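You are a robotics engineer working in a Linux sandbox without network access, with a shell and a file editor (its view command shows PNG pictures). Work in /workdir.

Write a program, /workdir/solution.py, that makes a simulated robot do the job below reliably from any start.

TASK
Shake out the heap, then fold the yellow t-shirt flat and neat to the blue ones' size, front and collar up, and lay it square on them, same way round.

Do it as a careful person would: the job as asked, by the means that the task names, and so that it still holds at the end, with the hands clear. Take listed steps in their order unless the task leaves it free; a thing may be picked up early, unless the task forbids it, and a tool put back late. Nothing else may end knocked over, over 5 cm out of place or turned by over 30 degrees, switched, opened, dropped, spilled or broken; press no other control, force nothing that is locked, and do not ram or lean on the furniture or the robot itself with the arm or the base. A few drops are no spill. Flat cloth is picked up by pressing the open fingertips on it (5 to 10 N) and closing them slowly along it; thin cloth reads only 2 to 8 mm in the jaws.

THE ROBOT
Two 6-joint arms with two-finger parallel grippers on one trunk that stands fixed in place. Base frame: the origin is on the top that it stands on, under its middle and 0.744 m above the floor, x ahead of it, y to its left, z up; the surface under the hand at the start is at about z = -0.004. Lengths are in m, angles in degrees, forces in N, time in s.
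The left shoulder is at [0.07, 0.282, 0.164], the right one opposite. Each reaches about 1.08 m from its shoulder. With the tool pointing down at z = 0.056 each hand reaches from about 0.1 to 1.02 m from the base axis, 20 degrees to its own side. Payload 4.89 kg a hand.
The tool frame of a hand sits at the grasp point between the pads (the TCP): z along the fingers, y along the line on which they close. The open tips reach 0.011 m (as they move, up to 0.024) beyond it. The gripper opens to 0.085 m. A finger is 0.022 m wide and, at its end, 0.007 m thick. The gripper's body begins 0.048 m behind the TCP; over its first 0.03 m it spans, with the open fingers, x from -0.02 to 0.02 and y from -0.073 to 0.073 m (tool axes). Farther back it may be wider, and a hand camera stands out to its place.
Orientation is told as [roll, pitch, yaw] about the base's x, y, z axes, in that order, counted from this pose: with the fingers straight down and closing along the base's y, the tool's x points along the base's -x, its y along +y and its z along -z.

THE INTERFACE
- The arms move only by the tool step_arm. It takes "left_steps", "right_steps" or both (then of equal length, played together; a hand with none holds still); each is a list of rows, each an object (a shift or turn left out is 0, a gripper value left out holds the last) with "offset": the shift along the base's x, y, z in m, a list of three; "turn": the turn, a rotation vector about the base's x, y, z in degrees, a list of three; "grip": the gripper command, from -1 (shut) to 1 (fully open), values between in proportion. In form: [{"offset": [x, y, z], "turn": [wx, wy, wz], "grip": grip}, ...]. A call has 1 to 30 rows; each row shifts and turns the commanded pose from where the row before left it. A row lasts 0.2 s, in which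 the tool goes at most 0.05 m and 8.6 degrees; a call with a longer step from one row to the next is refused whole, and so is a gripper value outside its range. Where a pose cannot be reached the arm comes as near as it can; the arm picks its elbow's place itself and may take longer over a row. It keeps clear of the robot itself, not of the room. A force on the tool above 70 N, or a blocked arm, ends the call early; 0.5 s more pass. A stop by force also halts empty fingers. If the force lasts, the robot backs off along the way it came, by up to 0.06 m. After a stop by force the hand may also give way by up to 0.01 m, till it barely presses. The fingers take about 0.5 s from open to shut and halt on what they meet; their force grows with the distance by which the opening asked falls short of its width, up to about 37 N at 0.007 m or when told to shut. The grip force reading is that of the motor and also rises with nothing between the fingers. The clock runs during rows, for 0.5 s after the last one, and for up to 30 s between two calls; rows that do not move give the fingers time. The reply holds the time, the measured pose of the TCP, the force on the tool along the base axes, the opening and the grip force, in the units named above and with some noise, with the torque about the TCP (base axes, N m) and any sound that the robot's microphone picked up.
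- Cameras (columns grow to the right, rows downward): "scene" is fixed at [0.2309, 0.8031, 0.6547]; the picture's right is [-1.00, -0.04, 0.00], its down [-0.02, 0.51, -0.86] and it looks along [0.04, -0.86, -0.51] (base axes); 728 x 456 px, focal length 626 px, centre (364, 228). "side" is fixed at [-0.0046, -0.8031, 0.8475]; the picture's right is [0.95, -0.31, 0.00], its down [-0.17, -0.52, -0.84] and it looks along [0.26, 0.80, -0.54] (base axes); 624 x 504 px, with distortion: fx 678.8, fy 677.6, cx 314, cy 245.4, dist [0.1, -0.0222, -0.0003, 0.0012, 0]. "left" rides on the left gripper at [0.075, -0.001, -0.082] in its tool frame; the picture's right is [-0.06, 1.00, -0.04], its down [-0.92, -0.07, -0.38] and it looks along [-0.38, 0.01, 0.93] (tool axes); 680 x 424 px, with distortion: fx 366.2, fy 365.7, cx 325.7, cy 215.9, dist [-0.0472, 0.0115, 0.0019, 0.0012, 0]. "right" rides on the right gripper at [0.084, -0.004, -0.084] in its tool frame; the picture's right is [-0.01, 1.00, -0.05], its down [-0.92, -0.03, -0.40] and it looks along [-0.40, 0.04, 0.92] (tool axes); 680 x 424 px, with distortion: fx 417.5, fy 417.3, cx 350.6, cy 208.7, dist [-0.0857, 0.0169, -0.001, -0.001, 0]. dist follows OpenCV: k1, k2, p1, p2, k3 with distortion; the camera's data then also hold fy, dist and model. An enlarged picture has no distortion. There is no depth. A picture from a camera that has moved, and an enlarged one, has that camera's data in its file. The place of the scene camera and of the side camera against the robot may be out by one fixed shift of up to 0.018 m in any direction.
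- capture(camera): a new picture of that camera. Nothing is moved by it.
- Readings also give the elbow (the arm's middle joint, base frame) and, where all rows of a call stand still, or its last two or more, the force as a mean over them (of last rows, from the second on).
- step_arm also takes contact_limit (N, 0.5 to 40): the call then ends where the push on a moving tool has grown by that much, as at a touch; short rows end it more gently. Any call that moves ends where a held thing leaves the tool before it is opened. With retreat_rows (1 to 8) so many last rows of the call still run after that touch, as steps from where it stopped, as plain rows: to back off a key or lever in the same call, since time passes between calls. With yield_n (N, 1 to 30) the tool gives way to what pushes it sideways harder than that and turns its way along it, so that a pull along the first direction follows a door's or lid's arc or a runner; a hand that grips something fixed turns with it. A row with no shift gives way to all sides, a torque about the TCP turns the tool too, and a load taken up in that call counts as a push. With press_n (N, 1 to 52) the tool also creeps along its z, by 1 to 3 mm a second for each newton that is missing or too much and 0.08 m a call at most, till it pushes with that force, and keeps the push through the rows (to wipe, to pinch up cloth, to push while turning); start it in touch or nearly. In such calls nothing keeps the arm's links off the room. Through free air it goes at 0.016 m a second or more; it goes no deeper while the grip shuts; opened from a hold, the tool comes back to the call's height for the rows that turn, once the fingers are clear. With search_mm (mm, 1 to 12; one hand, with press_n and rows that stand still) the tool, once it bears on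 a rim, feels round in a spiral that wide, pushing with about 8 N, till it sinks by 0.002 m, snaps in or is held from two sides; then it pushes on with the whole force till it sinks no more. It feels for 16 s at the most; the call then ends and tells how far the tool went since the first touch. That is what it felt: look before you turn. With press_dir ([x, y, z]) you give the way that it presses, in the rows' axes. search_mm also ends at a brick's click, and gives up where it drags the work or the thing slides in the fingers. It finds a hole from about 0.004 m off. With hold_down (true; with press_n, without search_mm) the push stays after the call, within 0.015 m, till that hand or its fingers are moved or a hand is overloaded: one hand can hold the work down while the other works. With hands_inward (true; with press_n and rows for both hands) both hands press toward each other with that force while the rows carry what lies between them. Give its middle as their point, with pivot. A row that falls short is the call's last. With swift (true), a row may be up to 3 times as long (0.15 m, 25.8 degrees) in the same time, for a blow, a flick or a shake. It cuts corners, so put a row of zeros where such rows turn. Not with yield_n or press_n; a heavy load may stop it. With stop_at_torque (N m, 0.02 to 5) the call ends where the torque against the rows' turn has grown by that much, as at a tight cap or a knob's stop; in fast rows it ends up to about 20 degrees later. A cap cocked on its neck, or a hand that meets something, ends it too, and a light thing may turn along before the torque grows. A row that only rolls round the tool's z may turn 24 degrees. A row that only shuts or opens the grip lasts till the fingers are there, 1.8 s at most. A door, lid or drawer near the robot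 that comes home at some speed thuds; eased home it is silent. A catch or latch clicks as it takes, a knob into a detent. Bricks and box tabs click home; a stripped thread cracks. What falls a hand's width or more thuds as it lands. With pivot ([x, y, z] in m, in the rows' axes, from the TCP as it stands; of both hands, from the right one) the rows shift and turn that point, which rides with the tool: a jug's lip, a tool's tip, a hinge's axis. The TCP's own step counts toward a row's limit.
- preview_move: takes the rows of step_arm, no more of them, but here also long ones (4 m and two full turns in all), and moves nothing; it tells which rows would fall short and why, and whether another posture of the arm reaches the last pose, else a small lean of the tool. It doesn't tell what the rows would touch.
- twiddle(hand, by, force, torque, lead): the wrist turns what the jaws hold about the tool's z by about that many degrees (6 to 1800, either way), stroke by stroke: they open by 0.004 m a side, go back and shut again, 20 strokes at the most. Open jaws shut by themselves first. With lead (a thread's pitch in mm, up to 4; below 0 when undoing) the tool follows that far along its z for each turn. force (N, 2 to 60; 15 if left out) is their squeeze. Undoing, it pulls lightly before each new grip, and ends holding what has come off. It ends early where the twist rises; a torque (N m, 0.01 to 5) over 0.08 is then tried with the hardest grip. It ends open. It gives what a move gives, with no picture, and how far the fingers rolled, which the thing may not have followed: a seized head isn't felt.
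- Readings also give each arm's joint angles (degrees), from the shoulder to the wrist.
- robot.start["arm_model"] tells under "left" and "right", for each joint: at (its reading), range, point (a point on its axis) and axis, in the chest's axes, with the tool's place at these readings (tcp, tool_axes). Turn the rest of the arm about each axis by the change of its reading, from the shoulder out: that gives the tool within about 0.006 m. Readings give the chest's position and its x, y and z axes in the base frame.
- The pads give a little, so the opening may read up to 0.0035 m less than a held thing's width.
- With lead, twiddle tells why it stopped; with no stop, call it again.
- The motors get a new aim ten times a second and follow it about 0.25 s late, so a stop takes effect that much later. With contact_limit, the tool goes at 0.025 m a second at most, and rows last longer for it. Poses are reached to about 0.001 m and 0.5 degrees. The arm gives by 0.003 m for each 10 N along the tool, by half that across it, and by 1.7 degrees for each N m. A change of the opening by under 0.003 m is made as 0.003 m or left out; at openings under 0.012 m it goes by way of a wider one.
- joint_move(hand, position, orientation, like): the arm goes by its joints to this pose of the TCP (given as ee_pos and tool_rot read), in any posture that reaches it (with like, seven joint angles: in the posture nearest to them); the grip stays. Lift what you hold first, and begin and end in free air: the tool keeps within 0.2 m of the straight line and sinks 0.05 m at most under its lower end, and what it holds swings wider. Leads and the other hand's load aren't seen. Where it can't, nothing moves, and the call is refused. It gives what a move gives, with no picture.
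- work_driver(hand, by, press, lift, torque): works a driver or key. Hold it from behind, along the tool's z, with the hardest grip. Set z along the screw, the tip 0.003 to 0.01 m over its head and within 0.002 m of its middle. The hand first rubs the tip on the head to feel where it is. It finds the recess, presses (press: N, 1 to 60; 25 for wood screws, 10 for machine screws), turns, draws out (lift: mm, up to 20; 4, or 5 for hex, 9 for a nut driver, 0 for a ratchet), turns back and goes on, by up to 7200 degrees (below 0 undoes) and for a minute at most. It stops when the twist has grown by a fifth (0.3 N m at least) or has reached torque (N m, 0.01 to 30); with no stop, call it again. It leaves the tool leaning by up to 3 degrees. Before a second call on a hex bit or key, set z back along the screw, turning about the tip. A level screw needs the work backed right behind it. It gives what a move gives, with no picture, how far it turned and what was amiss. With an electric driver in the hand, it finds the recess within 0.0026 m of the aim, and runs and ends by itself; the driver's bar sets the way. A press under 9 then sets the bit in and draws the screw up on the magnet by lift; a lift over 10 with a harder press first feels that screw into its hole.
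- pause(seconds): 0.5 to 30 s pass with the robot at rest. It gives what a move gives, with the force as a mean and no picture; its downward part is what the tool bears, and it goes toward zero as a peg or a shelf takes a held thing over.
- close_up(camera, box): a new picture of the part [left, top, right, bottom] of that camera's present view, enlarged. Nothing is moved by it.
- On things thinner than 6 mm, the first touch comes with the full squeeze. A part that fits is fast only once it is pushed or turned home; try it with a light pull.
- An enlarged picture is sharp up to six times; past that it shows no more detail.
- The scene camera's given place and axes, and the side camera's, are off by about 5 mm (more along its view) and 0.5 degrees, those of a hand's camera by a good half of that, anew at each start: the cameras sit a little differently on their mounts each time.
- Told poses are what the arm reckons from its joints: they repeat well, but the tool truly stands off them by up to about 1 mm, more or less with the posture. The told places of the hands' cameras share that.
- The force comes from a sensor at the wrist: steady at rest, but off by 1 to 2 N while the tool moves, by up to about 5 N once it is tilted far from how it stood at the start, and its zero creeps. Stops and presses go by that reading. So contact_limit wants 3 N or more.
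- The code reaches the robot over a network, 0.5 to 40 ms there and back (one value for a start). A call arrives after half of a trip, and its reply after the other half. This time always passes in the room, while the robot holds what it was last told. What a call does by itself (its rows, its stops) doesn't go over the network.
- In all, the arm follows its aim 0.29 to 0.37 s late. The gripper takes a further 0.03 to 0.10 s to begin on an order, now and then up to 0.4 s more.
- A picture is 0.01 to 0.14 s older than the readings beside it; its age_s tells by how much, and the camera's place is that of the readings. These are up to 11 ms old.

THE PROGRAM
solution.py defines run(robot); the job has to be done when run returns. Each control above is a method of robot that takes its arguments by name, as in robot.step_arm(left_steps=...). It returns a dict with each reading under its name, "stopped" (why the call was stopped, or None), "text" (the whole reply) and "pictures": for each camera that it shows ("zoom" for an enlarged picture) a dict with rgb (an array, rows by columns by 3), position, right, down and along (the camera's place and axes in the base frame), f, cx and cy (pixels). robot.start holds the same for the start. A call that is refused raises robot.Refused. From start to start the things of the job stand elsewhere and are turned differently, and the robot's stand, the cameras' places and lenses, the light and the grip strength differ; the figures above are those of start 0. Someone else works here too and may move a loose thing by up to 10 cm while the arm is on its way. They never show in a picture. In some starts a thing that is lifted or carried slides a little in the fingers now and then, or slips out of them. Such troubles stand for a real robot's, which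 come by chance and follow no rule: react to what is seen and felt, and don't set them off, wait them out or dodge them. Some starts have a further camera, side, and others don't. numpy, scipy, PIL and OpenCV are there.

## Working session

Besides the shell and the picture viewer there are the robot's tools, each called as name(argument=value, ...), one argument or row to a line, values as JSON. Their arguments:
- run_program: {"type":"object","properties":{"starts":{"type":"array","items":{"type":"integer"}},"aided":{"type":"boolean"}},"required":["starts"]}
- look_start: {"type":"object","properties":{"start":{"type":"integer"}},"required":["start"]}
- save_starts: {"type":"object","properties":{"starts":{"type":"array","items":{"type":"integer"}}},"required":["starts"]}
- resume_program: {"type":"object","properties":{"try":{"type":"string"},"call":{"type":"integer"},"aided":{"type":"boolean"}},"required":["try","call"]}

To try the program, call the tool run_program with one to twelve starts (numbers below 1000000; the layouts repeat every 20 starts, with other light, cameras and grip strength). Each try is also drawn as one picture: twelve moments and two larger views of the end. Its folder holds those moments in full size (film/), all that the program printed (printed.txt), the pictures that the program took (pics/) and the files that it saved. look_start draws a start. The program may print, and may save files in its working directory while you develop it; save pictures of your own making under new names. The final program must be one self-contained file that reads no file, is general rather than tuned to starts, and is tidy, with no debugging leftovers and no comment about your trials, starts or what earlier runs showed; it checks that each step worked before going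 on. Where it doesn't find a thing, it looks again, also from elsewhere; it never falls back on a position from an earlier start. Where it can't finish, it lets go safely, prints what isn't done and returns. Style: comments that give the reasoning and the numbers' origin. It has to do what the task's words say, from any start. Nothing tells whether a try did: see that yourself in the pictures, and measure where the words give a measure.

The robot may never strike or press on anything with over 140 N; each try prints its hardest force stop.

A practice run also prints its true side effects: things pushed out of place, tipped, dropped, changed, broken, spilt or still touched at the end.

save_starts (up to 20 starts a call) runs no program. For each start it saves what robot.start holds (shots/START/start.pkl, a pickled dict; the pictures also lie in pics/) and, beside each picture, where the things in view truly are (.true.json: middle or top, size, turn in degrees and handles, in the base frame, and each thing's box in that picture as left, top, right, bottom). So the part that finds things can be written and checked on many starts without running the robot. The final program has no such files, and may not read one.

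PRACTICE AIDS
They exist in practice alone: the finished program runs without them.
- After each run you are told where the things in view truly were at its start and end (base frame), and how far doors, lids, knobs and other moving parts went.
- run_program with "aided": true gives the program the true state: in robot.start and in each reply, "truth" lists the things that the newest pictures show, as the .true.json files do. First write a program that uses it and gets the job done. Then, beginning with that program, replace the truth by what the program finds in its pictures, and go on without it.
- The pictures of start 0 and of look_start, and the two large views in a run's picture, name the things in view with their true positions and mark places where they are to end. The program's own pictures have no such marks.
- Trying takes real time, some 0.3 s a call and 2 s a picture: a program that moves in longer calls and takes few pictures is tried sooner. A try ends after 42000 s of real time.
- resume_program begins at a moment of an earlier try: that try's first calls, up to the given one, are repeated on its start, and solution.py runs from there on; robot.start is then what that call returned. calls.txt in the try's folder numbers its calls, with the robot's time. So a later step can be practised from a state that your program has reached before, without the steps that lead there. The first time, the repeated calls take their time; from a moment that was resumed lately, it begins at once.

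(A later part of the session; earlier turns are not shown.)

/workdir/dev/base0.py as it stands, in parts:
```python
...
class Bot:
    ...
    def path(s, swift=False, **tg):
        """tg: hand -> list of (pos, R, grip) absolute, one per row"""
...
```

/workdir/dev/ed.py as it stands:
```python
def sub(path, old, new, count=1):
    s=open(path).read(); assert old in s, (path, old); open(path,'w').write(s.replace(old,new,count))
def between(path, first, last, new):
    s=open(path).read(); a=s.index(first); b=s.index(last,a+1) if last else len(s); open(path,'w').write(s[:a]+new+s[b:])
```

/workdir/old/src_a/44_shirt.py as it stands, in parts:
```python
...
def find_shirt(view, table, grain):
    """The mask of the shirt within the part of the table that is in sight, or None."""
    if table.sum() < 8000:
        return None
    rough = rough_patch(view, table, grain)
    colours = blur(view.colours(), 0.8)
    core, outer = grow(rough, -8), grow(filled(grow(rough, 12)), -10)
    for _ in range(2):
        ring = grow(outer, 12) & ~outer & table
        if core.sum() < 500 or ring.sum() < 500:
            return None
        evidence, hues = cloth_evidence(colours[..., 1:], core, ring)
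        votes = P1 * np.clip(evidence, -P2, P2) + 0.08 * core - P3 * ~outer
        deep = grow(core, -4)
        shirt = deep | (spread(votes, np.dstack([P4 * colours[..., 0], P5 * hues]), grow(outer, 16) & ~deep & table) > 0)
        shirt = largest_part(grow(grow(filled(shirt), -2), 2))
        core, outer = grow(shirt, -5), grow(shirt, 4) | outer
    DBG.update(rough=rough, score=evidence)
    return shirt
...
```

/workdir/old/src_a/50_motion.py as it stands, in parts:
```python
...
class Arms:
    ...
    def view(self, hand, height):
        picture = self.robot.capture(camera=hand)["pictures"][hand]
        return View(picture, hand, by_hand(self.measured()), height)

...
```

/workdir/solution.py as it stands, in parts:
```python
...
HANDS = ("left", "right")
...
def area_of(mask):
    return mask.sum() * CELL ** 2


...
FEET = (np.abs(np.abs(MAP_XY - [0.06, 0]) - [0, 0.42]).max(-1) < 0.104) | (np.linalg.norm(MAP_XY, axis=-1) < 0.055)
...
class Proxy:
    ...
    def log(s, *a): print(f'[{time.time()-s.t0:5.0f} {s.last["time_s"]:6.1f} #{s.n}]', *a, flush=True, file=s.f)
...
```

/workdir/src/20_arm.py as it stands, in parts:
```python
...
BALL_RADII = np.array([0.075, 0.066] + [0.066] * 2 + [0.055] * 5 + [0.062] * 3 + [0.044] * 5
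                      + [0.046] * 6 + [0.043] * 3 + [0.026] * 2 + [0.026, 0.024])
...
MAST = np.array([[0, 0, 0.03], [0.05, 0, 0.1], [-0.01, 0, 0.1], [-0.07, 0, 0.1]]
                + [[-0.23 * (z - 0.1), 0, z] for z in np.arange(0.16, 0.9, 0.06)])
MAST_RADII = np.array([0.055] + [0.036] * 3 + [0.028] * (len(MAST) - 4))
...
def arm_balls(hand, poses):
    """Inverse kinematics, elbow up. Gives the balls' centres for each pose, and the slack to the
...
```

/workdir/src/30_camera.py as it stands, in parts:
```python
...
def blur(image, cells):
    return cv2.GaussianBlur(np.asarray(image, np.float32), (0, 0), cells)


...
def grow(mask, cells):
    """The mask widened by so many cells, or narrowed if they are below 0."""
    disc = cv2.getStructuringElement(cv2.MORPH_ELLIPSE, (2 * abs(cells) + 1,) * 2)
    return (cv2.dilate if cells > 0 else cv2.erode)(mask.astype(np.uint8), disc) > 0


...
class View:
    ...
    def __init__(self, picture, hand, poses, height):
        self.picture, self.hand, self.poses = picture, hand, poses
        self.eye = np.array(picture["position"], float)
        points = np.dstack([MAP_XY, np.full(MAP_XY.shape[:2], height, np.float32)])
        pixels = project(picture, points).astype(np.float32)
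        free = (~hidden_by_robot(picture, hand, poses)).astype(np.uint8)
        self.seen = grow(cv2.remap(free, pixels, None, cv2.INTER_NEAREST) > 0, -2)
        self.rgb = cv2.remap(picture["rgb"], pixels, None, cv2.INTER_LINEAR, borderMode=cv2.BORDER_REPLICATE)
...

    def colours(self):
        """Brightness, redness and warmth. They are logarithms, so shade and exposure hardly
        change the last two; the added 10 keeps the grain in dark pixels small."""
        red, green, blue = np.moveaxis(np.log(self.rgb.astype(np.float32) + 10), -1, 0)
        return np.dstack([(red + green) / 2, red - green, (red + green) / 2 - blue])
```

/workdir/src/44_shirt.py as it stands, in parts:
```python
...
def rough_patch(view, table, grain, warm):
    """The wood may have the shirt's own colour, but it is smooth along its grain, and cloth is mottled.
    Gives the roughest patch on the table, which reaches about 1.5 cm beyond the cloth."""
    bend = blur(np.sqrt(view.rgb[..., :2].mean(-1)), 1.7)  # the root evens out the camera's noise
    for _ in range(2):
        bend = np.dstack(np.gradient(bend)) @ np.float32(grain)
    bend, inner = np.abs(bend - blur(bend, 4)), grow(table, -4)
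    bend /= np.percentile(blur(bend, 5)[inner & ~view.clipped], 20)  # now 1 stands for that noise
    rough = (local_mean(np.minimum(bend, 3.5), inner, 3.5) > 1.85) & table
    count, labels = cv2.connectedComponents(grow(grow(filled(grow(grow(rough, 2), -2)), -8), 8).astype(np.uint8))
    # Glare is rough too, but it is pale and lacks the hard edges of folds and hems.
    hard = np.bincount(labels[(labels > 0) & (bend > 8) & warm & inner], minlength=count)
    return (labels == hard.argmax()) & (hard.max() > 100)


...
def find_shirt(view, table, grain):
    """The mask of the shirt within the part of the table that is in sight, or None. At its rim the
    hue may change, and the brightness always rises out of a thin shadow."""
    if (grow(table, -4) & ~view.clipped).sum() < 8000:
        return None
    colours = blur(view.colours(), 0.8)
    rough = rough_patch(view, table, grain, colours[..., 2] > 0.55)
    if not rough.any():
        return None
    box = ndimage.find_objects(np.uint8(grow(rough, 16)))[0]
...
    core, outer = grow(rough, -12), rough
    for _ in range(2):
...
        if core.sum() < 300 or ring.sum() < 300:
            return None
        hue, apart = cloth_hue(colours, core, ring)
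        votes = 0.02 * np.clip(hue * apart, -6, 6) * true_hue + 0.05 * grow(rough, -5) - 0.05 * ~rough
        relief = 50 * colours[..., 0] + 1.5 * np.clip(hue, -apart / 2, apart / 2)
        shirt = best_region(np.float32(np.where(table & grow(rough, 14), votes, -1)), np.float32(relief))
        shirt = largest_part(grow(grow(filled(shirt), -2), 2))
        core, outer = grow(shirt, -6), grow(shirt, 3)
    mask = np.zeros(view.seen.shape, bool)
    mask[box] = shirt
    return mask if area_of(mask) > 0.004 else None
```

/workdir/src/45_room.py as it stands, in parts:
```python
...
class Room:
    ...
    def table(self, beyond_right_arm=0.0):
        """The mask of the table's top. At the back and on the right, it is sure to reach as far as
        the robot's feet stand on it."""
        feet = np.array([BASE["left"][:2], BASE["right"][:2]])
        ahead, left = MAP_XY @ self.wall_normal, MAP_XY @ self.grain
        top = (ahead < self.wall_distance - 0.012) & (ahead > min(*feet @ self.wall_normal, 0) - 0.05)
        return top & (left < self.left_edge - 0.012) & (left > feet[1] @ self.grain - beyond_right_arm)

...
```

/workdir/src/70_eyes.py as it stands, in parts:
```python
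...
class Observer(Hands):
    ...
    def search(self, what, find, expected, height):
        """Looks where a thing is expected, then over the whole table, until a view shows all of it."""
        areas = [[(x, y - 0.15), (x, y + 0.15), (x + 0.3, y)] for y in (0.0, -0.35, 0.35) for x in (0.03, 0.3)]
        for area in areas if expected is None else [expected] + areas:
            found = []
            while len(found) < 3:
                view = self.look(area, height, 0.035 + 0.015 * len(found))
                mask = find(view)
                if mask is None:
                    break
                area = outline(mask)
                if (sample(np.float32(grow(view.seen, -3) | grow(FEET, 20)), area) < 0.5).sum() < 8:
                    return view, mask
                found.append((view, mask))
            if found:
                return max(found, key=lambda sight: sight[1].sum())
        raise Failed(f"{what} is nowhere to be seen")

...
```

View /workdir/my/m.png

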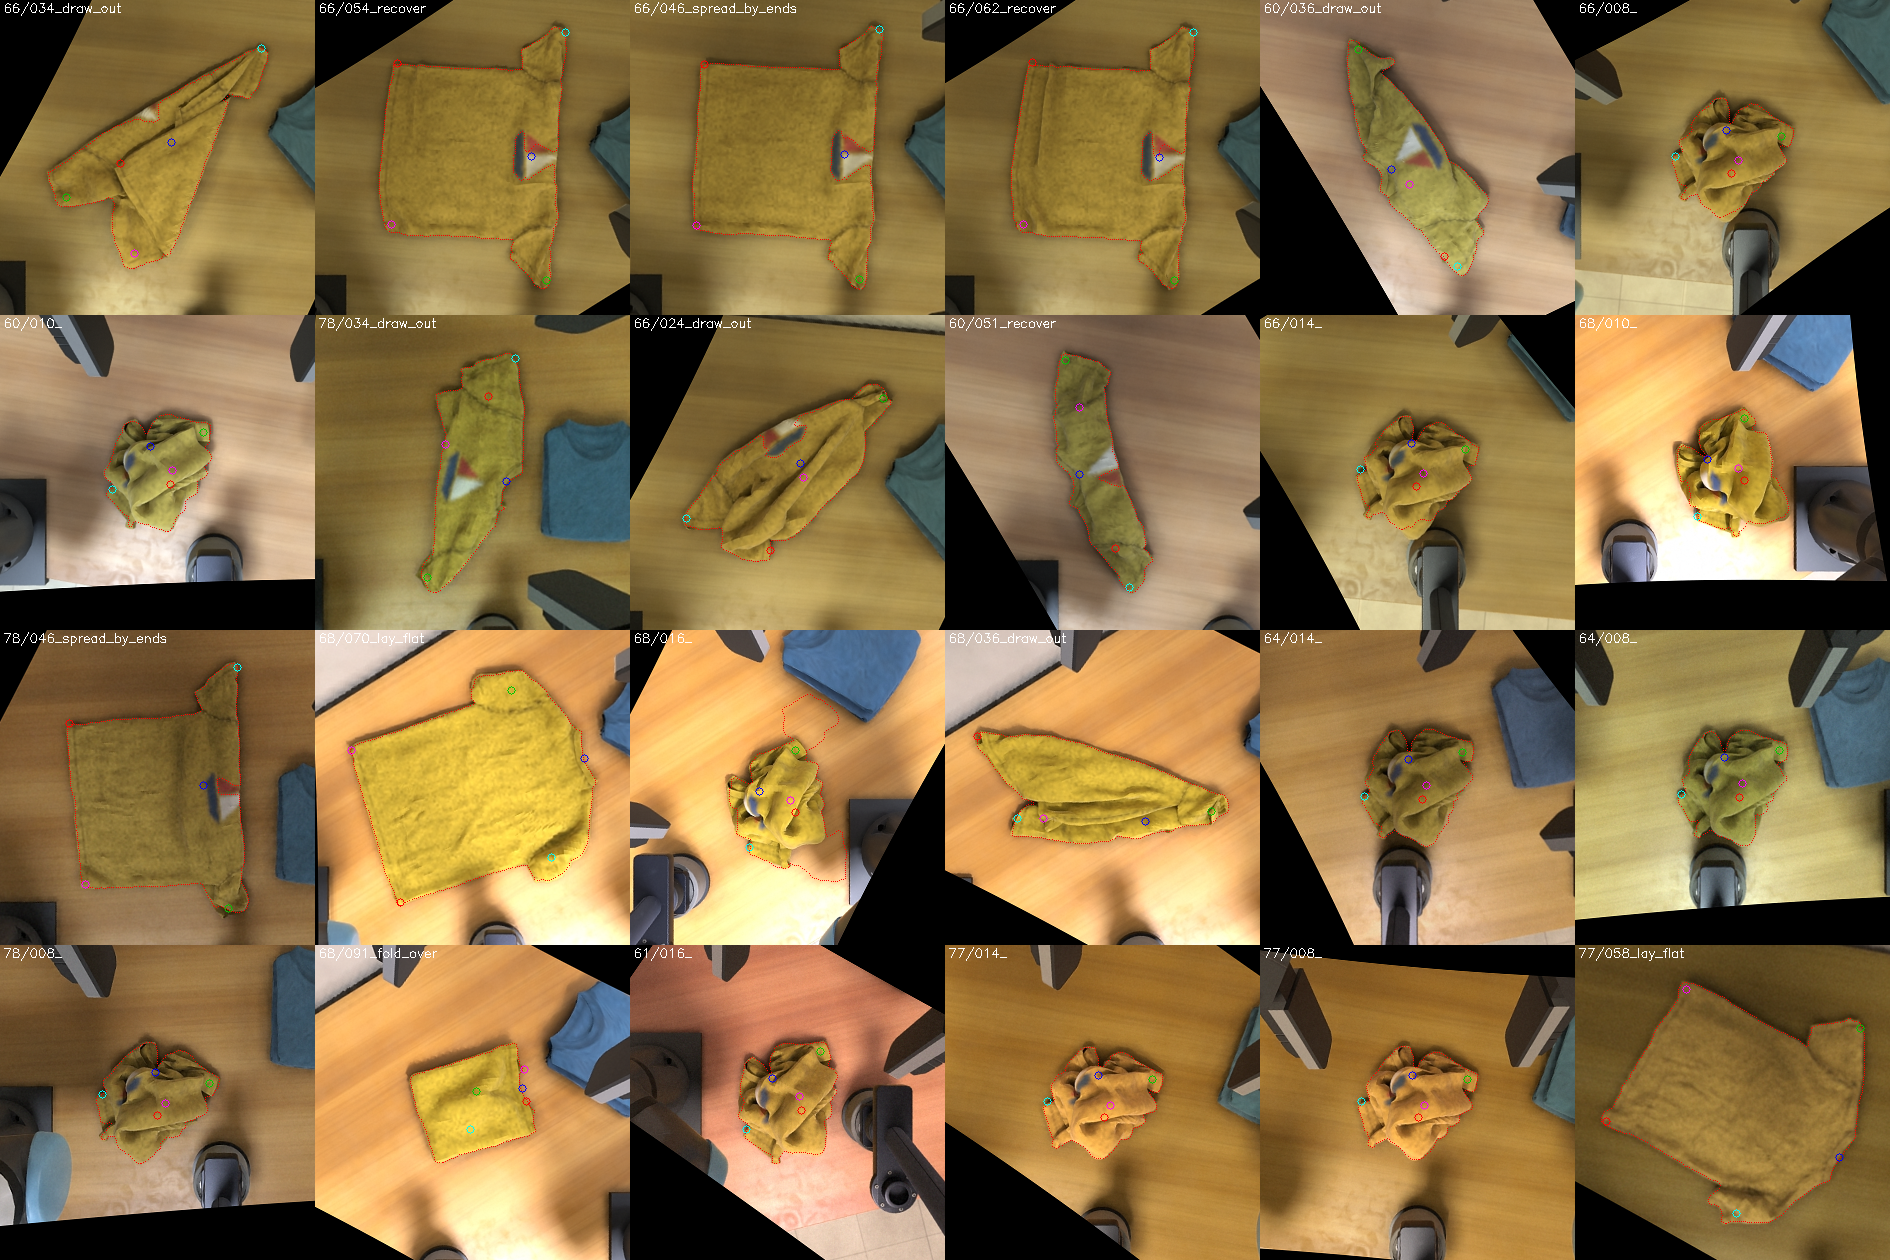

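```bash
cd /workdir && cat > /tmp/e.py <<'EOF'
exec(open('dev/ed.py').read())
sub('src/30_camera.py','''borderMode=cv2.BORDER_REPLICATE)
''','''borderMode=cv2.BORDER_REPLICATE)
        self.clipped = blur(self.rgb.max(-1), 1.5) > 248  # overexposed, so without grain or true hue
''')
sub('src/44_shirt.py','np.percentile(blur(bend, 5)[inner], 20)','np.percentile(blur(bend, 5)[inner & ~view.clipped], 20)')
sub('src/44_shirt.py','if grow(table, -4).sum() < 8000','if (grow(table, -4) & ~view.clipped).sum() < 8000')
sub('src/44_shirt.py','colours, rough, table = colours[box], rough[box], table[box]','colours, rough, table, true_hue = colours[box], rough[box], table[box], ~view.clipped[box]')
sub('src/44_shirt.py','''        ring = grow(outer, 12) & ~outer & table
''','''        core, ring = core & true_hue, grow(outer, 12) & ~outer & table & true_hue
''')
sub('src/44_shirt.py','np.clip(hue * apart, -6, 6) +','np.clip(hue * apart, -6, 6) * true_hue +')
sub('src/44_shirt.py','ring.sum() < 500','ring.sum() < 300')
EOF
grep -q "self.clipped" src/30_camera.py || python3 /tmp/e.py; export OMP_NUM_THREADS=1 OPENBLAS_NUM_THREADS=1; python3 dev/seg.py c b runs/014*/seen*yellow*; cp my/m.png my/m1.png; cat dev/t9.py; ls runs/; ls runs/006_start1 runs/007*
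```

```text
106 [0.093 0.02  0.012 0.008 0.006 0.006 0.004 0.004 0.004 0.004 0.004 0.004 0.004 0.003 0.003 0.003 0.003 0.003 0.003 0.002 0.002 0.002 0.002 0.002 0.002 0.002 0.002 0.002 0.002 0.002 0.002 0.002 0.002
 0.002 0.002 0.002 0.002 0.002 0.002 0.002]
exec(open('/workdir/dev/lib.py').read())
T=[]; R=int(sys.argv[2]); sc=float(sys.argv[3])
for f in sys.argv[4:]:
    t=time.time(); v,d,m,p=shirt_of(f)
    if m is None: print(f,None); continue
    c,r=np.clip(to_cells(MAP_XY[m].mean(0)).astype(int),R,None)
    for im in [v.rgb.copy()]+([gray(DBG['score'],-4,4)] if os.environ.get('S') else []):
      im=cv2.resize(im[r-R:r+R,c-R:c+R],None,fx=sc,fy=sc,interpolation=cv2.INTER_CUBIC)
      for mm,col,st in ((m,(255,0,255),1),(DBG['rough'],(0,255,255),3)):
        o=((to_cells(outline(mm))-[c-R,r-R]+.5)*sc-.5).round().astype(np.int32)
        for q in o[::st]: cv2.circle(im,tuple(q.tolist()),0,col)
      cv2.putText(im,re.sub(r'.*start|\.pkl|cap_','',f),(2,12),0,0.4,(255,255,255)); T.append(im)
print(time.time()-t)
grid(T,int(sys.argv[1]))
002_start1
003_start0
004_start13
004_start15
004_start5
004_start9
005_start0
005_start13
005_start15
005_start17
005_start19
005_start25
005_start33
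005_start35
005_start45
005_start5
005_start53
005_start6
006_start1
006_start10
006_start11
006_start12
006_start14
006_start16
006_start2
006_start3
006_start4
006_start7
006_start8
006_start9
007_start45
008_start45
009_start45
010_start45
011_start45
012_start45
013_start45
014_start60
014_start61
014_start64
014_start65
014_start66
014_start68
014_start73
014_start74
014_start75
014_start77
014_start78
014_start79
runs/006_start1:
calls.txt
cap_002_left_survey.pkl
cap_003_right_survey.pkl
cap_005_left_survey.pkl
cap_006_right_survey.pkl
cap_008_left_survey.pkl
cap_009_right_survey.pkl
film
film.png
log.txt
pics
prev.pkl
printed.txt
solution.py
start.pkl

runs/007_start45:
calls.txt
cap_002_left_.pkl
cap_003_right_.pkl
cap_007_left_hemshut.pkl
cap_008_right_hemshut.pkl
cap_010_side_hemhang.pkl
cap_015_left_hemdone.pkl
cap_019_left_shshut.pkl
cap_020_right_shshut.pkl
cap_022_side_shhang.pkl
cap_027_left_shdone.pkl
cap_031_left_lshut.pkl
cap_032_right_lshut.pkl
cap_034_left_lover.pkl
cap_035_right_lover.pkl
cap_036_side_lover.pkl
cap_040_left_ldone.pkl
cap_044_left_rshut.pkl
cap_045_right_rshut.pkl
cap_047_left_rover.pkl
cap_048_right_rover.pkl
cap_049_side_rover.pkl
cap_053_left_rdone.pkl
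cap_057_left_hshut.pkl
cap_058_right_hshut.pkl
cap_060_left_hover.pkl
cap_061_right_hover.pkl
cap_062_side_hover.pkl
cap_066_left_hdone.pkl
cap_067_side_end.pkl
cap_068_scene_end.pkl
film
film.png
log.txt
pics
printed.txt
solution.py
start.pkl
```

View /workdir/my/m1.png

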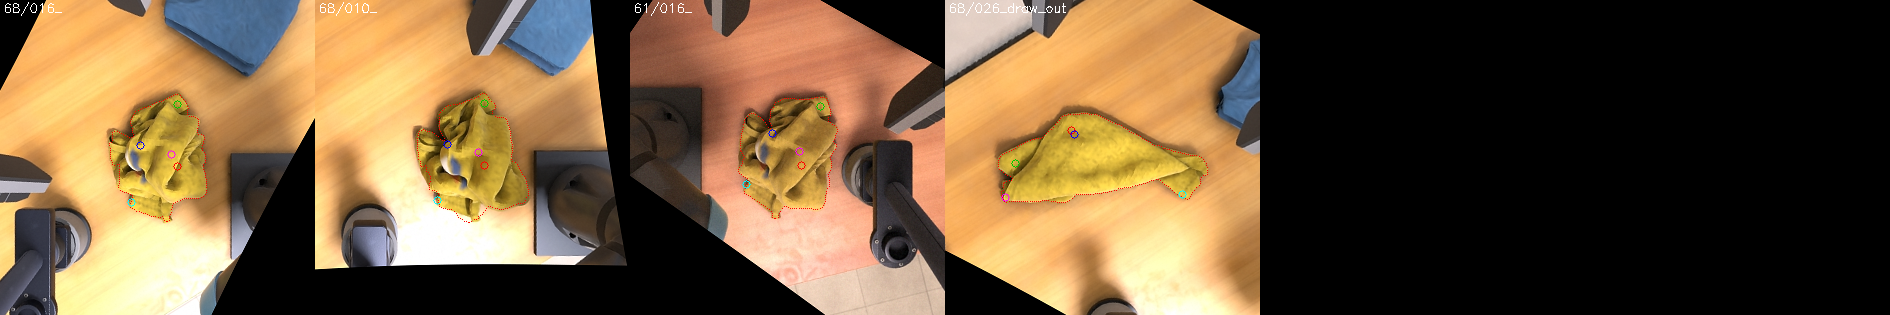

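```bash
cd /workdir && sed -i "s/,(DBG\['rough'\],(0,255,255),3))/,)/" dev/t9.py && ls runs/005_start33 | head -30 | tr '\n' ' '; python3 dev/t9.py 8 150 0.8 $(ls runs/005_start{25,33,35,45,53,6,17,19}/cap_*_{left,right}_* | grep -v "shut\|hang" | awk 'NR%2==0' | head -40); head -c 1500 runs/014_start65/calls.txt; tail -c 1500 runs/014_start65/calls.txt
```

```text
calls.txt cap_001_left_survey.pkl cap_002_right_survey.pkl cap_003_left_down.pkl cap_004_left_shut.pkl cap_005_scene_hang.pkl cap_006_side_hang.pkl cap_007_right_line.pkl cap_008_right_down.pkl cap_009_right_shut.pkl cap_010_scene_shaken.pkl cap_011_side_shaken.pkl cap_012_scene_laid.pkl cap_013_side_laid.pkl cap_014_left_lay1.pkl cap_015_right_lay1.pkl cap_016_left_down.pkl cap_017_right_down.pkl cap_018_left_shut.pkl cap_019_right_shut.pkl cap_020_scene_shaken.pkl cap_021_side_shaken.pkl cap_022_scene_laid.pkl cap_023_side_laid.pkl cap_024_left_lay2.pkl cap_025_right_lay2.pkl film film.png log.txt pics runs/005_start17/cap_026_left_lay2.pkl None
runs/005_start19/cap_003_left_down.pkl None
runs/005_start19/cap_008_right_down.pkl None
runs/005_start19/cap_017_right_down.pkl None
runs/005_start25/cap_016_left_down.pkl None
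runs/005_start33/cap_003_left_down.pkl None
runs/005_start33/cap_008_right_down.pkl None
runs/005_start33/cap_017_right_down.pkl None
runs/005_start33/cap_025_right_lay2.pkl None
runs/005_start35/cap_014_left_lay1.pkl None
runs/005_start35/cap_016_left_down.pkl None
runs/005_start45/cap_005_left_down.pkl None
runs/005_start45/cap_010_right_down.pkl None
runs/005_start45/cap_019_right_down.pkl None
runs/005_start53/cap_018_left_down.pkl None
0.14278841018676758
1 1.7 s step_arm
2 1.7 s capture
3 6.5 s step_arm
4 6.5 s capture
5 9.1 s step_arm
6 9.1 s capture
7 13.5 s step_arm
8 13.5 s capture
9 17.5 s step_arm
10 17.5 s capture
11 21.2 s step_arm
12 22.0 s step_arm
13 23.9 s step_arm
14 24.8 s step_arm
15 26.8 s step_arm
16 26.8 s capture
17 32.2 s step_arm
18 33.4 s step_arm
19 34.8 s step_arm
20 38.5 s step_arm
21 41.2 s step_arm
22 41.2 s capture
23 44.6 s step_arm
24 46.2 s step_arm
25 47.5 s step_arm
1 1.7 s step_arm
2 1.7 s capture
3 6.5 s step_arm
4 6.5 s capture
5 9.1 s step_arm
6 9.1 s capture
7 13.5 s step_arm
8 13.5 s capture
9 17.5 s step_arm
10 17.5 s capture
11 21.2 s step_arm
12 22.0 s step_arm
13 23.9 s step_arm
14 24.8 s step_arm
15 26.8 s step_arm
16 26.8 s capture
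17 32.2 s step_arm
18 33.4 s step_arm
19 34.8 s step_arm
20 38.5 s step_arm
21 41.2 s step_arm
22 41.2 s capture
23 44.6 s step_arm
24 46.2 s step_arm
25 47.5 s step_arm
```

View /workdir/my/m.png

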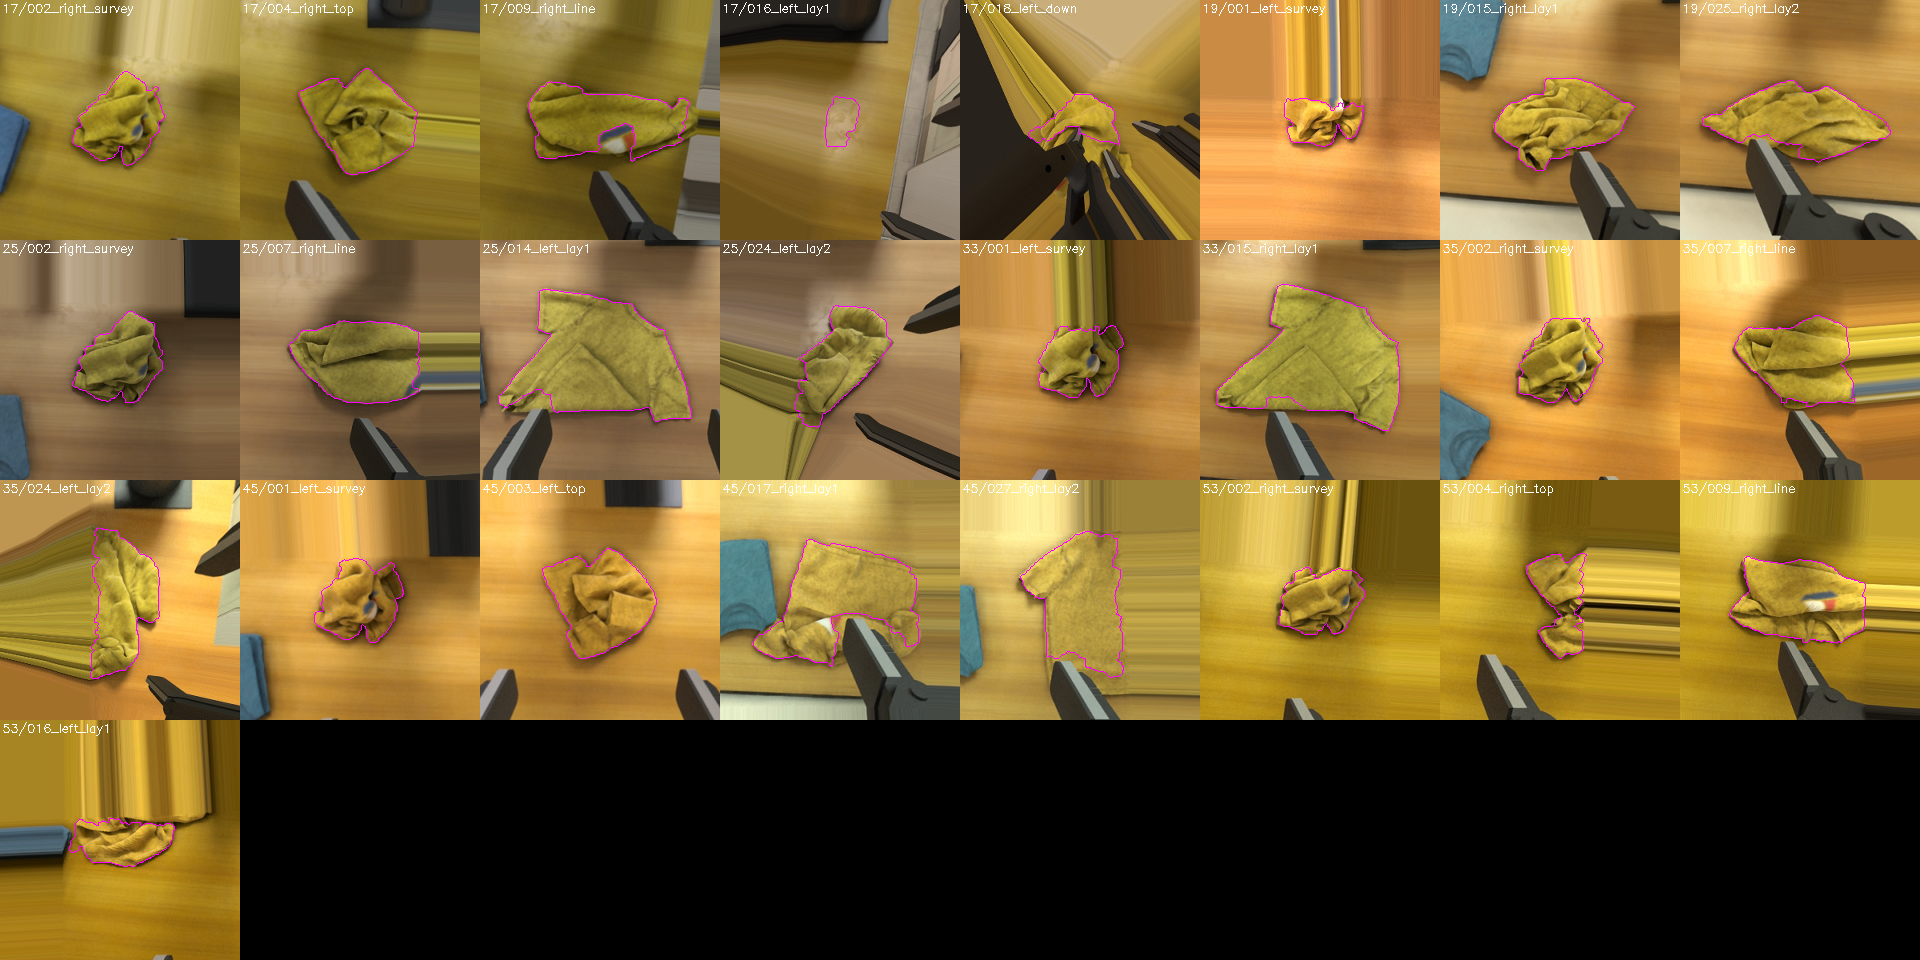

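```bash
cd /workdir && cat > /tmp/e.py <<'EOF'
exec(open('dev/ed.py').read())
sub('src/44_shirt.py','return mask if area_of(mask) > 0.004 else None','return mask if area_of(mask) > 0.014 else None  # half of the smallest heap')
sub('src/70_eyes.py','grow(view.seen, -3) | grow(FEET, 20)','grow(view.seen, -7) | grow(FEET, 20)')
EOF
python3 /tmp/e.py; cat > dev/replay.py <<'EOF'
# replays a try's own solution.py against its saved pictures; dumps the stances of each play()
import sys, os, re, glob, pickle, numpy as np
from scipy.spatial.transform import Rotation
d=os.path.abspath(sys.argv[1]); L={}
for l in open(d+'/log.txt'):
    m=re.match(r'\[.*#(\d+)\]\s+\d+r ',l)
    if m: L[int(m[1])]=l
class R:
    Refused=RuntimeError
    def __init__(s): s.start=pickle.load(open(d+'/start.pkl','rb')); s.r={a:b for a,b in s.start.items() if a!='pictures'}; s.n=0
    def step_arm(s,left_steps=None,right_steps=None,**kw):
        s.n+=1; l=L[s.n]; m=re.search(r'stopped in row (\d+)|can: row (\d+)',l); k=int(m[1] or m[2]) if m else 99
        for h,rows in (('left',left_steps),('right',right_steps)):
            p=np.array(s.r[h+'_ee_pos'])
            for row in (rows or [])[:k]:
                p=p+row['offset']; s.r[h+'_tool_rot']=(Rotation.from_rotvec(row['turn'],degrees=True)*Rotation.from_euler('xyz',s.r[h+'_tool_rot'],degrees=True)).as_euler('xyz',degrees=True).tolist()
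            g=re.search(h[0]+r':(\[.*?\]) F(\[.*?\]) o([-\d.]+)',l); s.r[h+'_ee_pos']=eval(g[1]); s.r[h+'_opening']=float(g[3])/1000
            if np.linalg.norm(p-s.r[h+'_ee_pos'])>0.02 and not m: print('diverged',s.n,h,p,g[1])
        s.r['text']=l; s.r['stopped']=l if 'stopped in' in l else None
        return dict(s.r)
    def capture(s,camera):
        s.n+=1; c=pickle.load(open(glob.glob(f'{d}/cap_{s.n:03d}_*')[0],'rb')); s.r.update(c['last']); return dict(pictures={camera:c['pic']},truth=c['truth'])
os.makedirs('/tmp/rp_start1',exist_ok=True); os.chdir('/tmp/rp_start1')
G={}; exec(open(d+'/solution.py').read(),G); G['SIM_LIMIT']=1e9; rob=R(); OUT={}
old=G['Arms'].play
def play(self,stances,*a,**k):
    OUT[rob.n+1]=(np.array([self.stance,*stances]),(self.room.wall_normal,self.room.wall_distance,self.room.left_edge,self.room.table_z))
    if rob.n+1>=int(sys.argv[2]): raise KeyboardInterrupt
    return old(self,stances,*a,**k)
G['Arms'].play=play; G['run'](rob); print(sys.argv[1],rob.n); pickle.dump(OUT,open(d+'/plays.pkl','wb'))
EOF
export OMP_NUM_THREADS=1 OPENBLAS_NUM_THREADS=1; (python3 dev/replay.py runs/014_start65 25; python3 dev/replay.py runs/014_start75 45; python3 dev/replay.py runs/014_start60 66) & (python3 dev/replay.py runs/014_start61 97; python3 dev/replay.py runs/014_start74 51; python3 dev/replay.py runs/014_start64 84); wait
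```

```text
runs/014_start65 24
runs/014_start75 44
Trying again: a pose was out of reach
runs/014_start60 65
Trying again: the arms have no free way to their next place
Trying again: [  692  118.1 #66]   4r l:[0.3381,0.4079,0.0214] F[0.1,-2.2,8.4] o2.9 r:[0.1945,-0.0085,0.0209] F[0.1,-0.3,2.4] o2.9 stops so far: 1, the hardest at 93 N stopped in row 4 (left hand): the force on the tool passed its limit at 93 N (the readings are from after the stop); the commanded pose is now the measured one

runs/014_start61 96
runs/014_start74 50
runs/014_start64 83
```

```bash
cd /workdir && cat > dev/t19.py <<'EOF'
exec(open('/workdir/dev/lib.py').read())
NAMES=['base']*2+['sh']*2+['up']*5+['elb']*3+['fore']*5+['w1']*2+['w2']*2+['hand']*5+['fing']*2+['cam','box']
def closest(st):
    a,b=(arm_balls(h,st[i])[0][0] for i,h in enumerate(HANDS)); D=np.linalg.norm(a[:,None]-b,axis=-1)-BALL_RADII[:,None]-BALL_RADII
    i,j=np.unravel_index(D.argmin(),D.shape); out=f'{NAMES[i]}{i}-{NAMES[j]}{j} {D.min():.3f}'
    for x in (a,b):
        M=np.linalg.norm(x[:,None]-MAST,axis=-1)-BALL_RADII[:,None]-MAST_RADII; i,j=np.unravel_index(M.argmin(),M.shape); out+=f' | mast {NAMES[i]}{i} {M.min():.3f}'
    return out
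if __name__=='__main__':
  for s,n,row in ((65,25,3),(75,45,7),(60,41,1),(60,42,1),(60,66,4),(61,97,2),(74,51,1),(64,84,16),(61,66,4)):
    S,room=pickle.load(open(f'runs/014_start{s}/plays.pkl','rb'))[n]; print(s,n)
    for r in range(row-1,min(len(S),row+1)): print('  ',S[r][0],S[r][1],closest(S[r]))
EOF
python3 dev/t19.py
```

```text
65 25
   [  0.169  -0.041   0.132 -52.5   -16.334 -16.334] [  0.253  -0.65    0.4   -50.      0.      0.   ] hand21-up8 0.058 | mast w219 0.051 | mast elb11 0.158
   [  0.168  -0.005   0.156 -55.937 -13.076 -13.062] [  0.273  -0.554   0.408 -51.424   1.196  -1.957] hand21-up8 0.027 | mast fing26 0.062 | mast elb11 0.115
75 45
   [  0.554   0.502   0.187 -22.749 -18.927  11.262] [  0.152   0.052   0.264 -55.654 -11.019  24.031] up8-hand21 0.041 | mast sh3 0.220 | mast w219 0.100
   [  0.529   0.499   0.203 -14.562 -14.195   8.446] [  0.216   0.071   0.333 -56.741  -5.998  14.067] up6-cam28 0.057 | mast sh3 0.218 | mast w219 0.173
60 41
   [  0.538   0.301   0.392 -73.336  -4.746  -8.802] [  0.112   0.185   0.391 103.307   2.302  -9.732] up8-box29 0.026 | mast sh3 0.181 | mast w219 0.125
   [  0.542   0.302   0.392 -73.336  -4.746  -8.802] [  0.107   0.184   0.391 103.307   2.302  -9.732] up8-box29 0.020 | mast sh3 0.181 | mast w219 0.121
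60 42
   [  0.538   0.3     0.39  -73.276  -4.99   -8.473] [  0.112   0.182   0.391 103.398   2.227  -9.852] up8-box29 0.029 | mast sh3 0.181 | mast w219 0.125
   [  0.533   0.301   0.39  -73.306  -7.285  -5.67 ] [  0.115   0.187   0.391 103.353   1.114  -4.926] up8-box29 0.028 | mast sh3 0.180 | mast w219 0.132
60 66
   [  0.476   0.381   0.39  -70.888   0.      0.   ] [  0.076   0.146   0.392 134.604  -0.069 -10.   ] up8-box29 0.034 | mast sh3 0.187 | mast w219 0.083
   [  0.48    0.384   0.39  -70.888   0.      0.   ] [  0.072   0.144   0.392 134.604  -0.069 -10.   ] up8-box29 0.035 | mast sh3 0.188 | mast w219 0.080
61 97
   [ 0.314  0.191  0.094 17.08   9.197 -0.873] [  0.084   0.198   0.096 153.477  11.032 -16.682] sh3-fing26 0.023 | mast sh3 0.188 | mast w219 0.060
   [ 0.316  0.208  0.17  17.08   8.836 -4.682] [  0.086   0.217   0.171 153.477  11.032 -16.682] sh3-fing26 0.031 | mast sh3 0.188 | mast w219 0.083
74 51
   [ 0.554  0.414  0.43  10.741  0.     0.   ] [  0.286   0.46    0.432 -32.862  -5.936 -32.462] fore13-cam28 0.018 | mast sh3 0.189 | mast elb9 0.070
   [ 0.553  0.416  0.431 10.741 -0.932  4.912] [  0.286   0.46    0.432 -32.862  -5.936 -32.462] fore13-cam28 0.020 | mast sh3 0.192 | mast elb9 0.070
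64 84
   [  0.151  -0.21    0.249 -67.65   -5.188  15.505] [  0.206  -0.34    0.248 112.35    3.533   5.654] box29-box29 0.030 | mast w219 0.098 | mast up7 0.170
   [  0.144  -0.227   0.249 -77.     -4.499  19.487] [  0.18   -0.368   0.249 103.      5.299   8.48 ] box29-box29 0.038 | mast w219 0.094 | mast up7 0.131
61 66
   [  0.336   0.406   0.017 -16.438   0.      0.   ] [  0.195  -0.009   0.017 158.37    0.      0.   ] sh3-box29 0.196 | mast sh3 0.204 | mast box29 0.047
   [  0.336   0.406   0.017 -16.438   0.      0.   ] [  0.195  -0.009   0.017 158.37    0.      0.   ] sh3-box29 0.196 | mast sh3 0.204 | mast box29 0.047
```

```bash
cd /workdir && cat > dev/pinches.py <<'EOF'
import sys,re
for f in sys.argv[1:]:
    L=open(f).read().split('\n'); out=[]; tag=''
    for a,b in zip(L,L[1:]):
        if '>>' in a: tag=a.split('>> ')[1][:4]
        for h in 'lr':
            g=[re.search(' '+h+r':(\[.*?\]) F(\[.*?\]) o([-\d.]+)',l) for l in (a,b)]
            if all(g) and eval(g[0][1])[2]<0.09 and float(g[0][3])>25 and float(g[1][3])<15:
                out.append(f"{tag}{h}{eval(g[0][2])[2]:.0f}/{eval(g[1][2])[2]:.0f}:{g[1][3]}")
    print(f.split('start')[1][:4],' '.join(out))
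EOF
python3 dev/pinches.py runs/014*/log.txt; sed -n '/ 84.2 /,/127.3/p' runs/014_start66/log.txt | cut -c1-230
```

```text
60/l drawl5/16:4.0 drawl8/14:2.5 sprel6/8:3.1 sprer7/11:1.9 drawl4/18:2.8 sprel5/9:2.8 sprer5/37:2.8 lay_l2/7:2.8 lay_r5/6:3.1 lay_l2/4:2.5 lay_r5/6:2.8 foldl4/7:3.1 foldr6/10:4.3 foldl3/6:3.7 foldr6/11:4.3
61/l drawl1/14:6.5 sprel9/15:2.9 sprer9/16:1.9 drawl5/10:2.4 drawl7/11:2.4 sprel11/8:2.9 sprer5/2:2.9 drawl8/17:4.8 sprel15/22:1.6 sprer10/17:3.6 lay_l10/11:3.2 lay_r0/5:2.4 drawl0/6:2.4
64/l drawl4/13:3.9 drawl5/2:3.1 sprel8/45:2.7 sprer5/10:2.7 lay_l5/4:3.5 lay_r4/4:2.7 foldl2/8:3.1 foldr4/11:3.9 foldl4/8:3.1 foldr4/10:2.3 foldl5/9:2.0 foldr4/8:3.5 stacl3/11:7.0 stacr4/19:7.4
65/l drawl6/21:3.5
66/l drawl4/12:4.7 drawl6/10:4.0 sprel5/28:2.8 sprer6/8:3.1 lay_l5/6:0.0 lay_r3/6:3.7 lay_l5/6:0.0 lay_r3/4:3.1 lay_l5/9:1.9 lay_r1/4:3.7 lay_l4/7:3.1 lay_r2/3:3.7 foldl7/4:1.9 foldr7/11:1.9
68/l drawl3/7:4.8 drawl11/13:3.3 drawl8/4:3.7 sprel8/23:3.0 sprer9/39:3.7 lay_l6/2:3.0 lay_r4/10:3.3 foldl0/3:3.0 foldr7/33:3.7 foldl2/7:2.2 foldr8/9:3.0 foldl3/7:3.7 foldr7/10:2.2
73/l drawl6/15:3.6 drawl5/5:2.8 sprel6/3:2.0 sprer9/17:3.6 lay_l5/9:3.6 lay_r7/10:2.8 lay_l9/18:2.8 lay_r4/7:2.8 drawl5/9:1.6 drawl5/3:3.6 sprel6/6:3.2 sprer4/5:3.6
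74/l drawl7/18:3.6 drawl5/8:3.2 sprel7/16:2.3 sprer5/11:2.3 lay_l0/5:2.3 lay_r4/8:2.9 drawl4/10:5.6 sprel12/13:4.3 sprer7/12:3.6 drawl6/10:2.9 drawl7/3:2.9
75/l drawl6/17:4.5 drawl8/11:2.0 sprel3/6:2.5 sprer5/12:1.7
77/l drawl7/13:3.2 drawl5/3:2.9 sprel4/27:2.6 sprer7/12:3.2 lay_l4/8:2.6 lay_r4/8:1.9 drawl6/5:2.9 drawl9/12:3.2 sprel6/25:1.9 sprer7/16:3.5 drawl9/13:3.2
78/l drawl3/13:6.4 drawl6/7:3.2 sprel8/20:4.0 sprer3/7:2.8 lay_l3/8:2.0 lay_r3/7:2.4 lay_l4/8:3.6 lay_r2/5:2.8 foldl1/7:3.2 foldr8/12:4.0 foldl2/5:2.4 foldr9/11:3.6 foldl6/8:3.2 foldr3/6:2.4 stacl5/18:7.2 stacr4/14:6.8
79/l drawl2/10:3.6 drawl5/4:2.9 sprel2/1:2.2 sprer5/9:3.6 drawl6/3:3.6 drawl8/14:1.4 sprel8/4:2.5 sprer6/4:3.6
[  522   84.2 #45]   8r swift=True l:[0.3766,0.0406,0.5368] F[-0.1,0.9,0.8] o85.3 r:[0.5529,-0.3331,0.2501] F[0.1,1.0,-0.4] o22.3
[  522   84.2 #46]   cap left spread_by_ends [[0.553, 0.245, 0.001], [0.246, 0.259, 0.011], [0.143, -0.051, 0.006], [0.618, -0.089, 0.007]] [0.38, -0.022, 0.001] 0.77 0.027
[  523   84.2 #46] == ready_to_fold False cpu 0.0
[  523   84.2 #46] >> lay_flat [[0.369, -0.175], [0.06, 0.998], 1.029, '<(168,)>', '<(168,)>'] True
[  539   84.2 #46] == best_laying [[6.912, ['left', 'right'], '<(11, 2, 6)>'], [[[[0.535, 0.25], [0.06, 0.998], 0.028], [[0.255, 0.262], [0.06, 0.998], 0.028]], [0.462, 0.321], [0.269, 0.963]]] cpu 1.2
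[  551  103.6 #47]   9r swift=True l:[0.5421,0.2302,0.079] F[-0.2,1.1,0.4] o48.4 r:[0.255,0.2585,0.0719] F[0.1,0.0,-0.1] o48.4
[  557  104.8 #48]   3r l:[0.5374,0.2391,0.0316] F[-0.8,0.9,5.1] o48.4 r:[0.2557,0.2588,0.0229] F[-0.4,0.2,2.7] o48.4
[  571  106.2 #49]   4r l:[0.5363,0.2175,0.0269] F[0.1,2.4,5.5] o0.0 r:[0.2548,0.2373,0.0256] F[-0.1,1.8,6.2] o3.7
[  571  106.2 #49] >> recover
[  580  107.0 #50]   1r l:[0.5363,0.2175,0.0269] F[0.2,2.8,5.6] o0.0 r:[0.2548,0.2374,0.0256] F[-0.2,1.9,6.4] o3.7
[  598  109.0 #51]   1r l:[0.5364,0.217,0.0282] F[0.3,0.8,4.2] o45.3 r:[0.255,0.2373,0.0261] F[-0.4,0.5,-0.3] o44.0
[  603  110.0 #52]   2r l:[0.5408,0.2078,0.0738] F[0.4,1.1,0.8] o44.0 r:[0.254,0.2366,0.0729] F[-0.1,0.2,-0.7] o44.0
[  603  110.0 #52] == recover [0.0, 0.0] cpu 0.0
[  606  113.0 #53]   8r swift=True l:[0.3266,0.087,0.4564] F[1.3,0.3,-0.5] o85.3 r:[0.0608,-0.1201,0.2498] F[0.0,0.2,-0.2] o44.0
[  606  113.0 #54]   cap left recover [[0.558, 0.233, 0.001], [0.252, 0.245, 0.009], [0.145, -0.05, 0.006], [0.618, -0.086, 0.007]] [0.38, -0.022, 0.001] 0.76 0.027
[  607  113.0 #54] == ready_to_fold False cpu 0.0
[  607  113.0 #54] >> lay_flat [[0.372, -0.17], [0.057, 0.998], 1.025, '<(168,)>', '<(168,)>'] True
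[  608  113.0 #54] == best_laying [[6.947, ['left', 'right'], '<(11, 2, 6)>'], [[[[0.536, 0.242], [0.057, 0.998], 0.028], [[0.257, 0.258], [0.057, 0.998], 0.028]], [0.461, 0.319], [0.269, 0.963]]] cpu 1.2
[  611  118.0 #55]   8r swift=True l:[0.543,0.2212,0.0791] F[-0.3,1.0,0.5] o48.4 r:[0.2573,0.2551,0.0723] F[0.0,0.1,0.0] o48.0
[  616  119.2 #56]   3r l:[0.5388,0.2302,0.0315] F[-1.6,0.8,5.1] o48.4 r:[0.2574,0.2548,0.0227] F[-0.7,0.0,3.0] o48.4
[  632  120.5 #57]   4r l:[0.5381,0.2084,0.0266] F[-0.6,2.4,5.5] o0.0 r:[0.2558,0.2331,0.0258] F[0.4,1.6,3.7] o3.1
[  632  120.5 #57] >> recover
[  641  121.3 #58]   1r l:[0.5381,0.2084,0.0266] F[-0.5,2.8,5.6] o0.0 r:[0.2558,0.2331,0.0257] F[0.3,1.3,3.7] o3.1
[  658  123.3 #59]   1r l:[0.5388,0.2078,0.0278] F[-0.5,1.0,4.2] o45.6 r:[0.2559,0.2333,0.0262] F[-0.2,0.3,0.0] o44.3
[  664  124.3 #60]   2r l:[0.5418,0.1993,0.0734] F[-0.7,1.1,0.6] o44.0 r:[0.2557,0.2327,0.0736] F[0.0,-0.1,-0.7] o44.3
[  664  124.3 #60] == recover [0.0, 0.0] cpu 0.0
[  666  127.3 #61]   8r swift=True l:[0.3307,0.0892,0.457] F[0.8,0.2,-1.0] o85.3 r:[0.0596,-0.1199,0.2504] F[0.1,0.2,-0.5] o44.3
```

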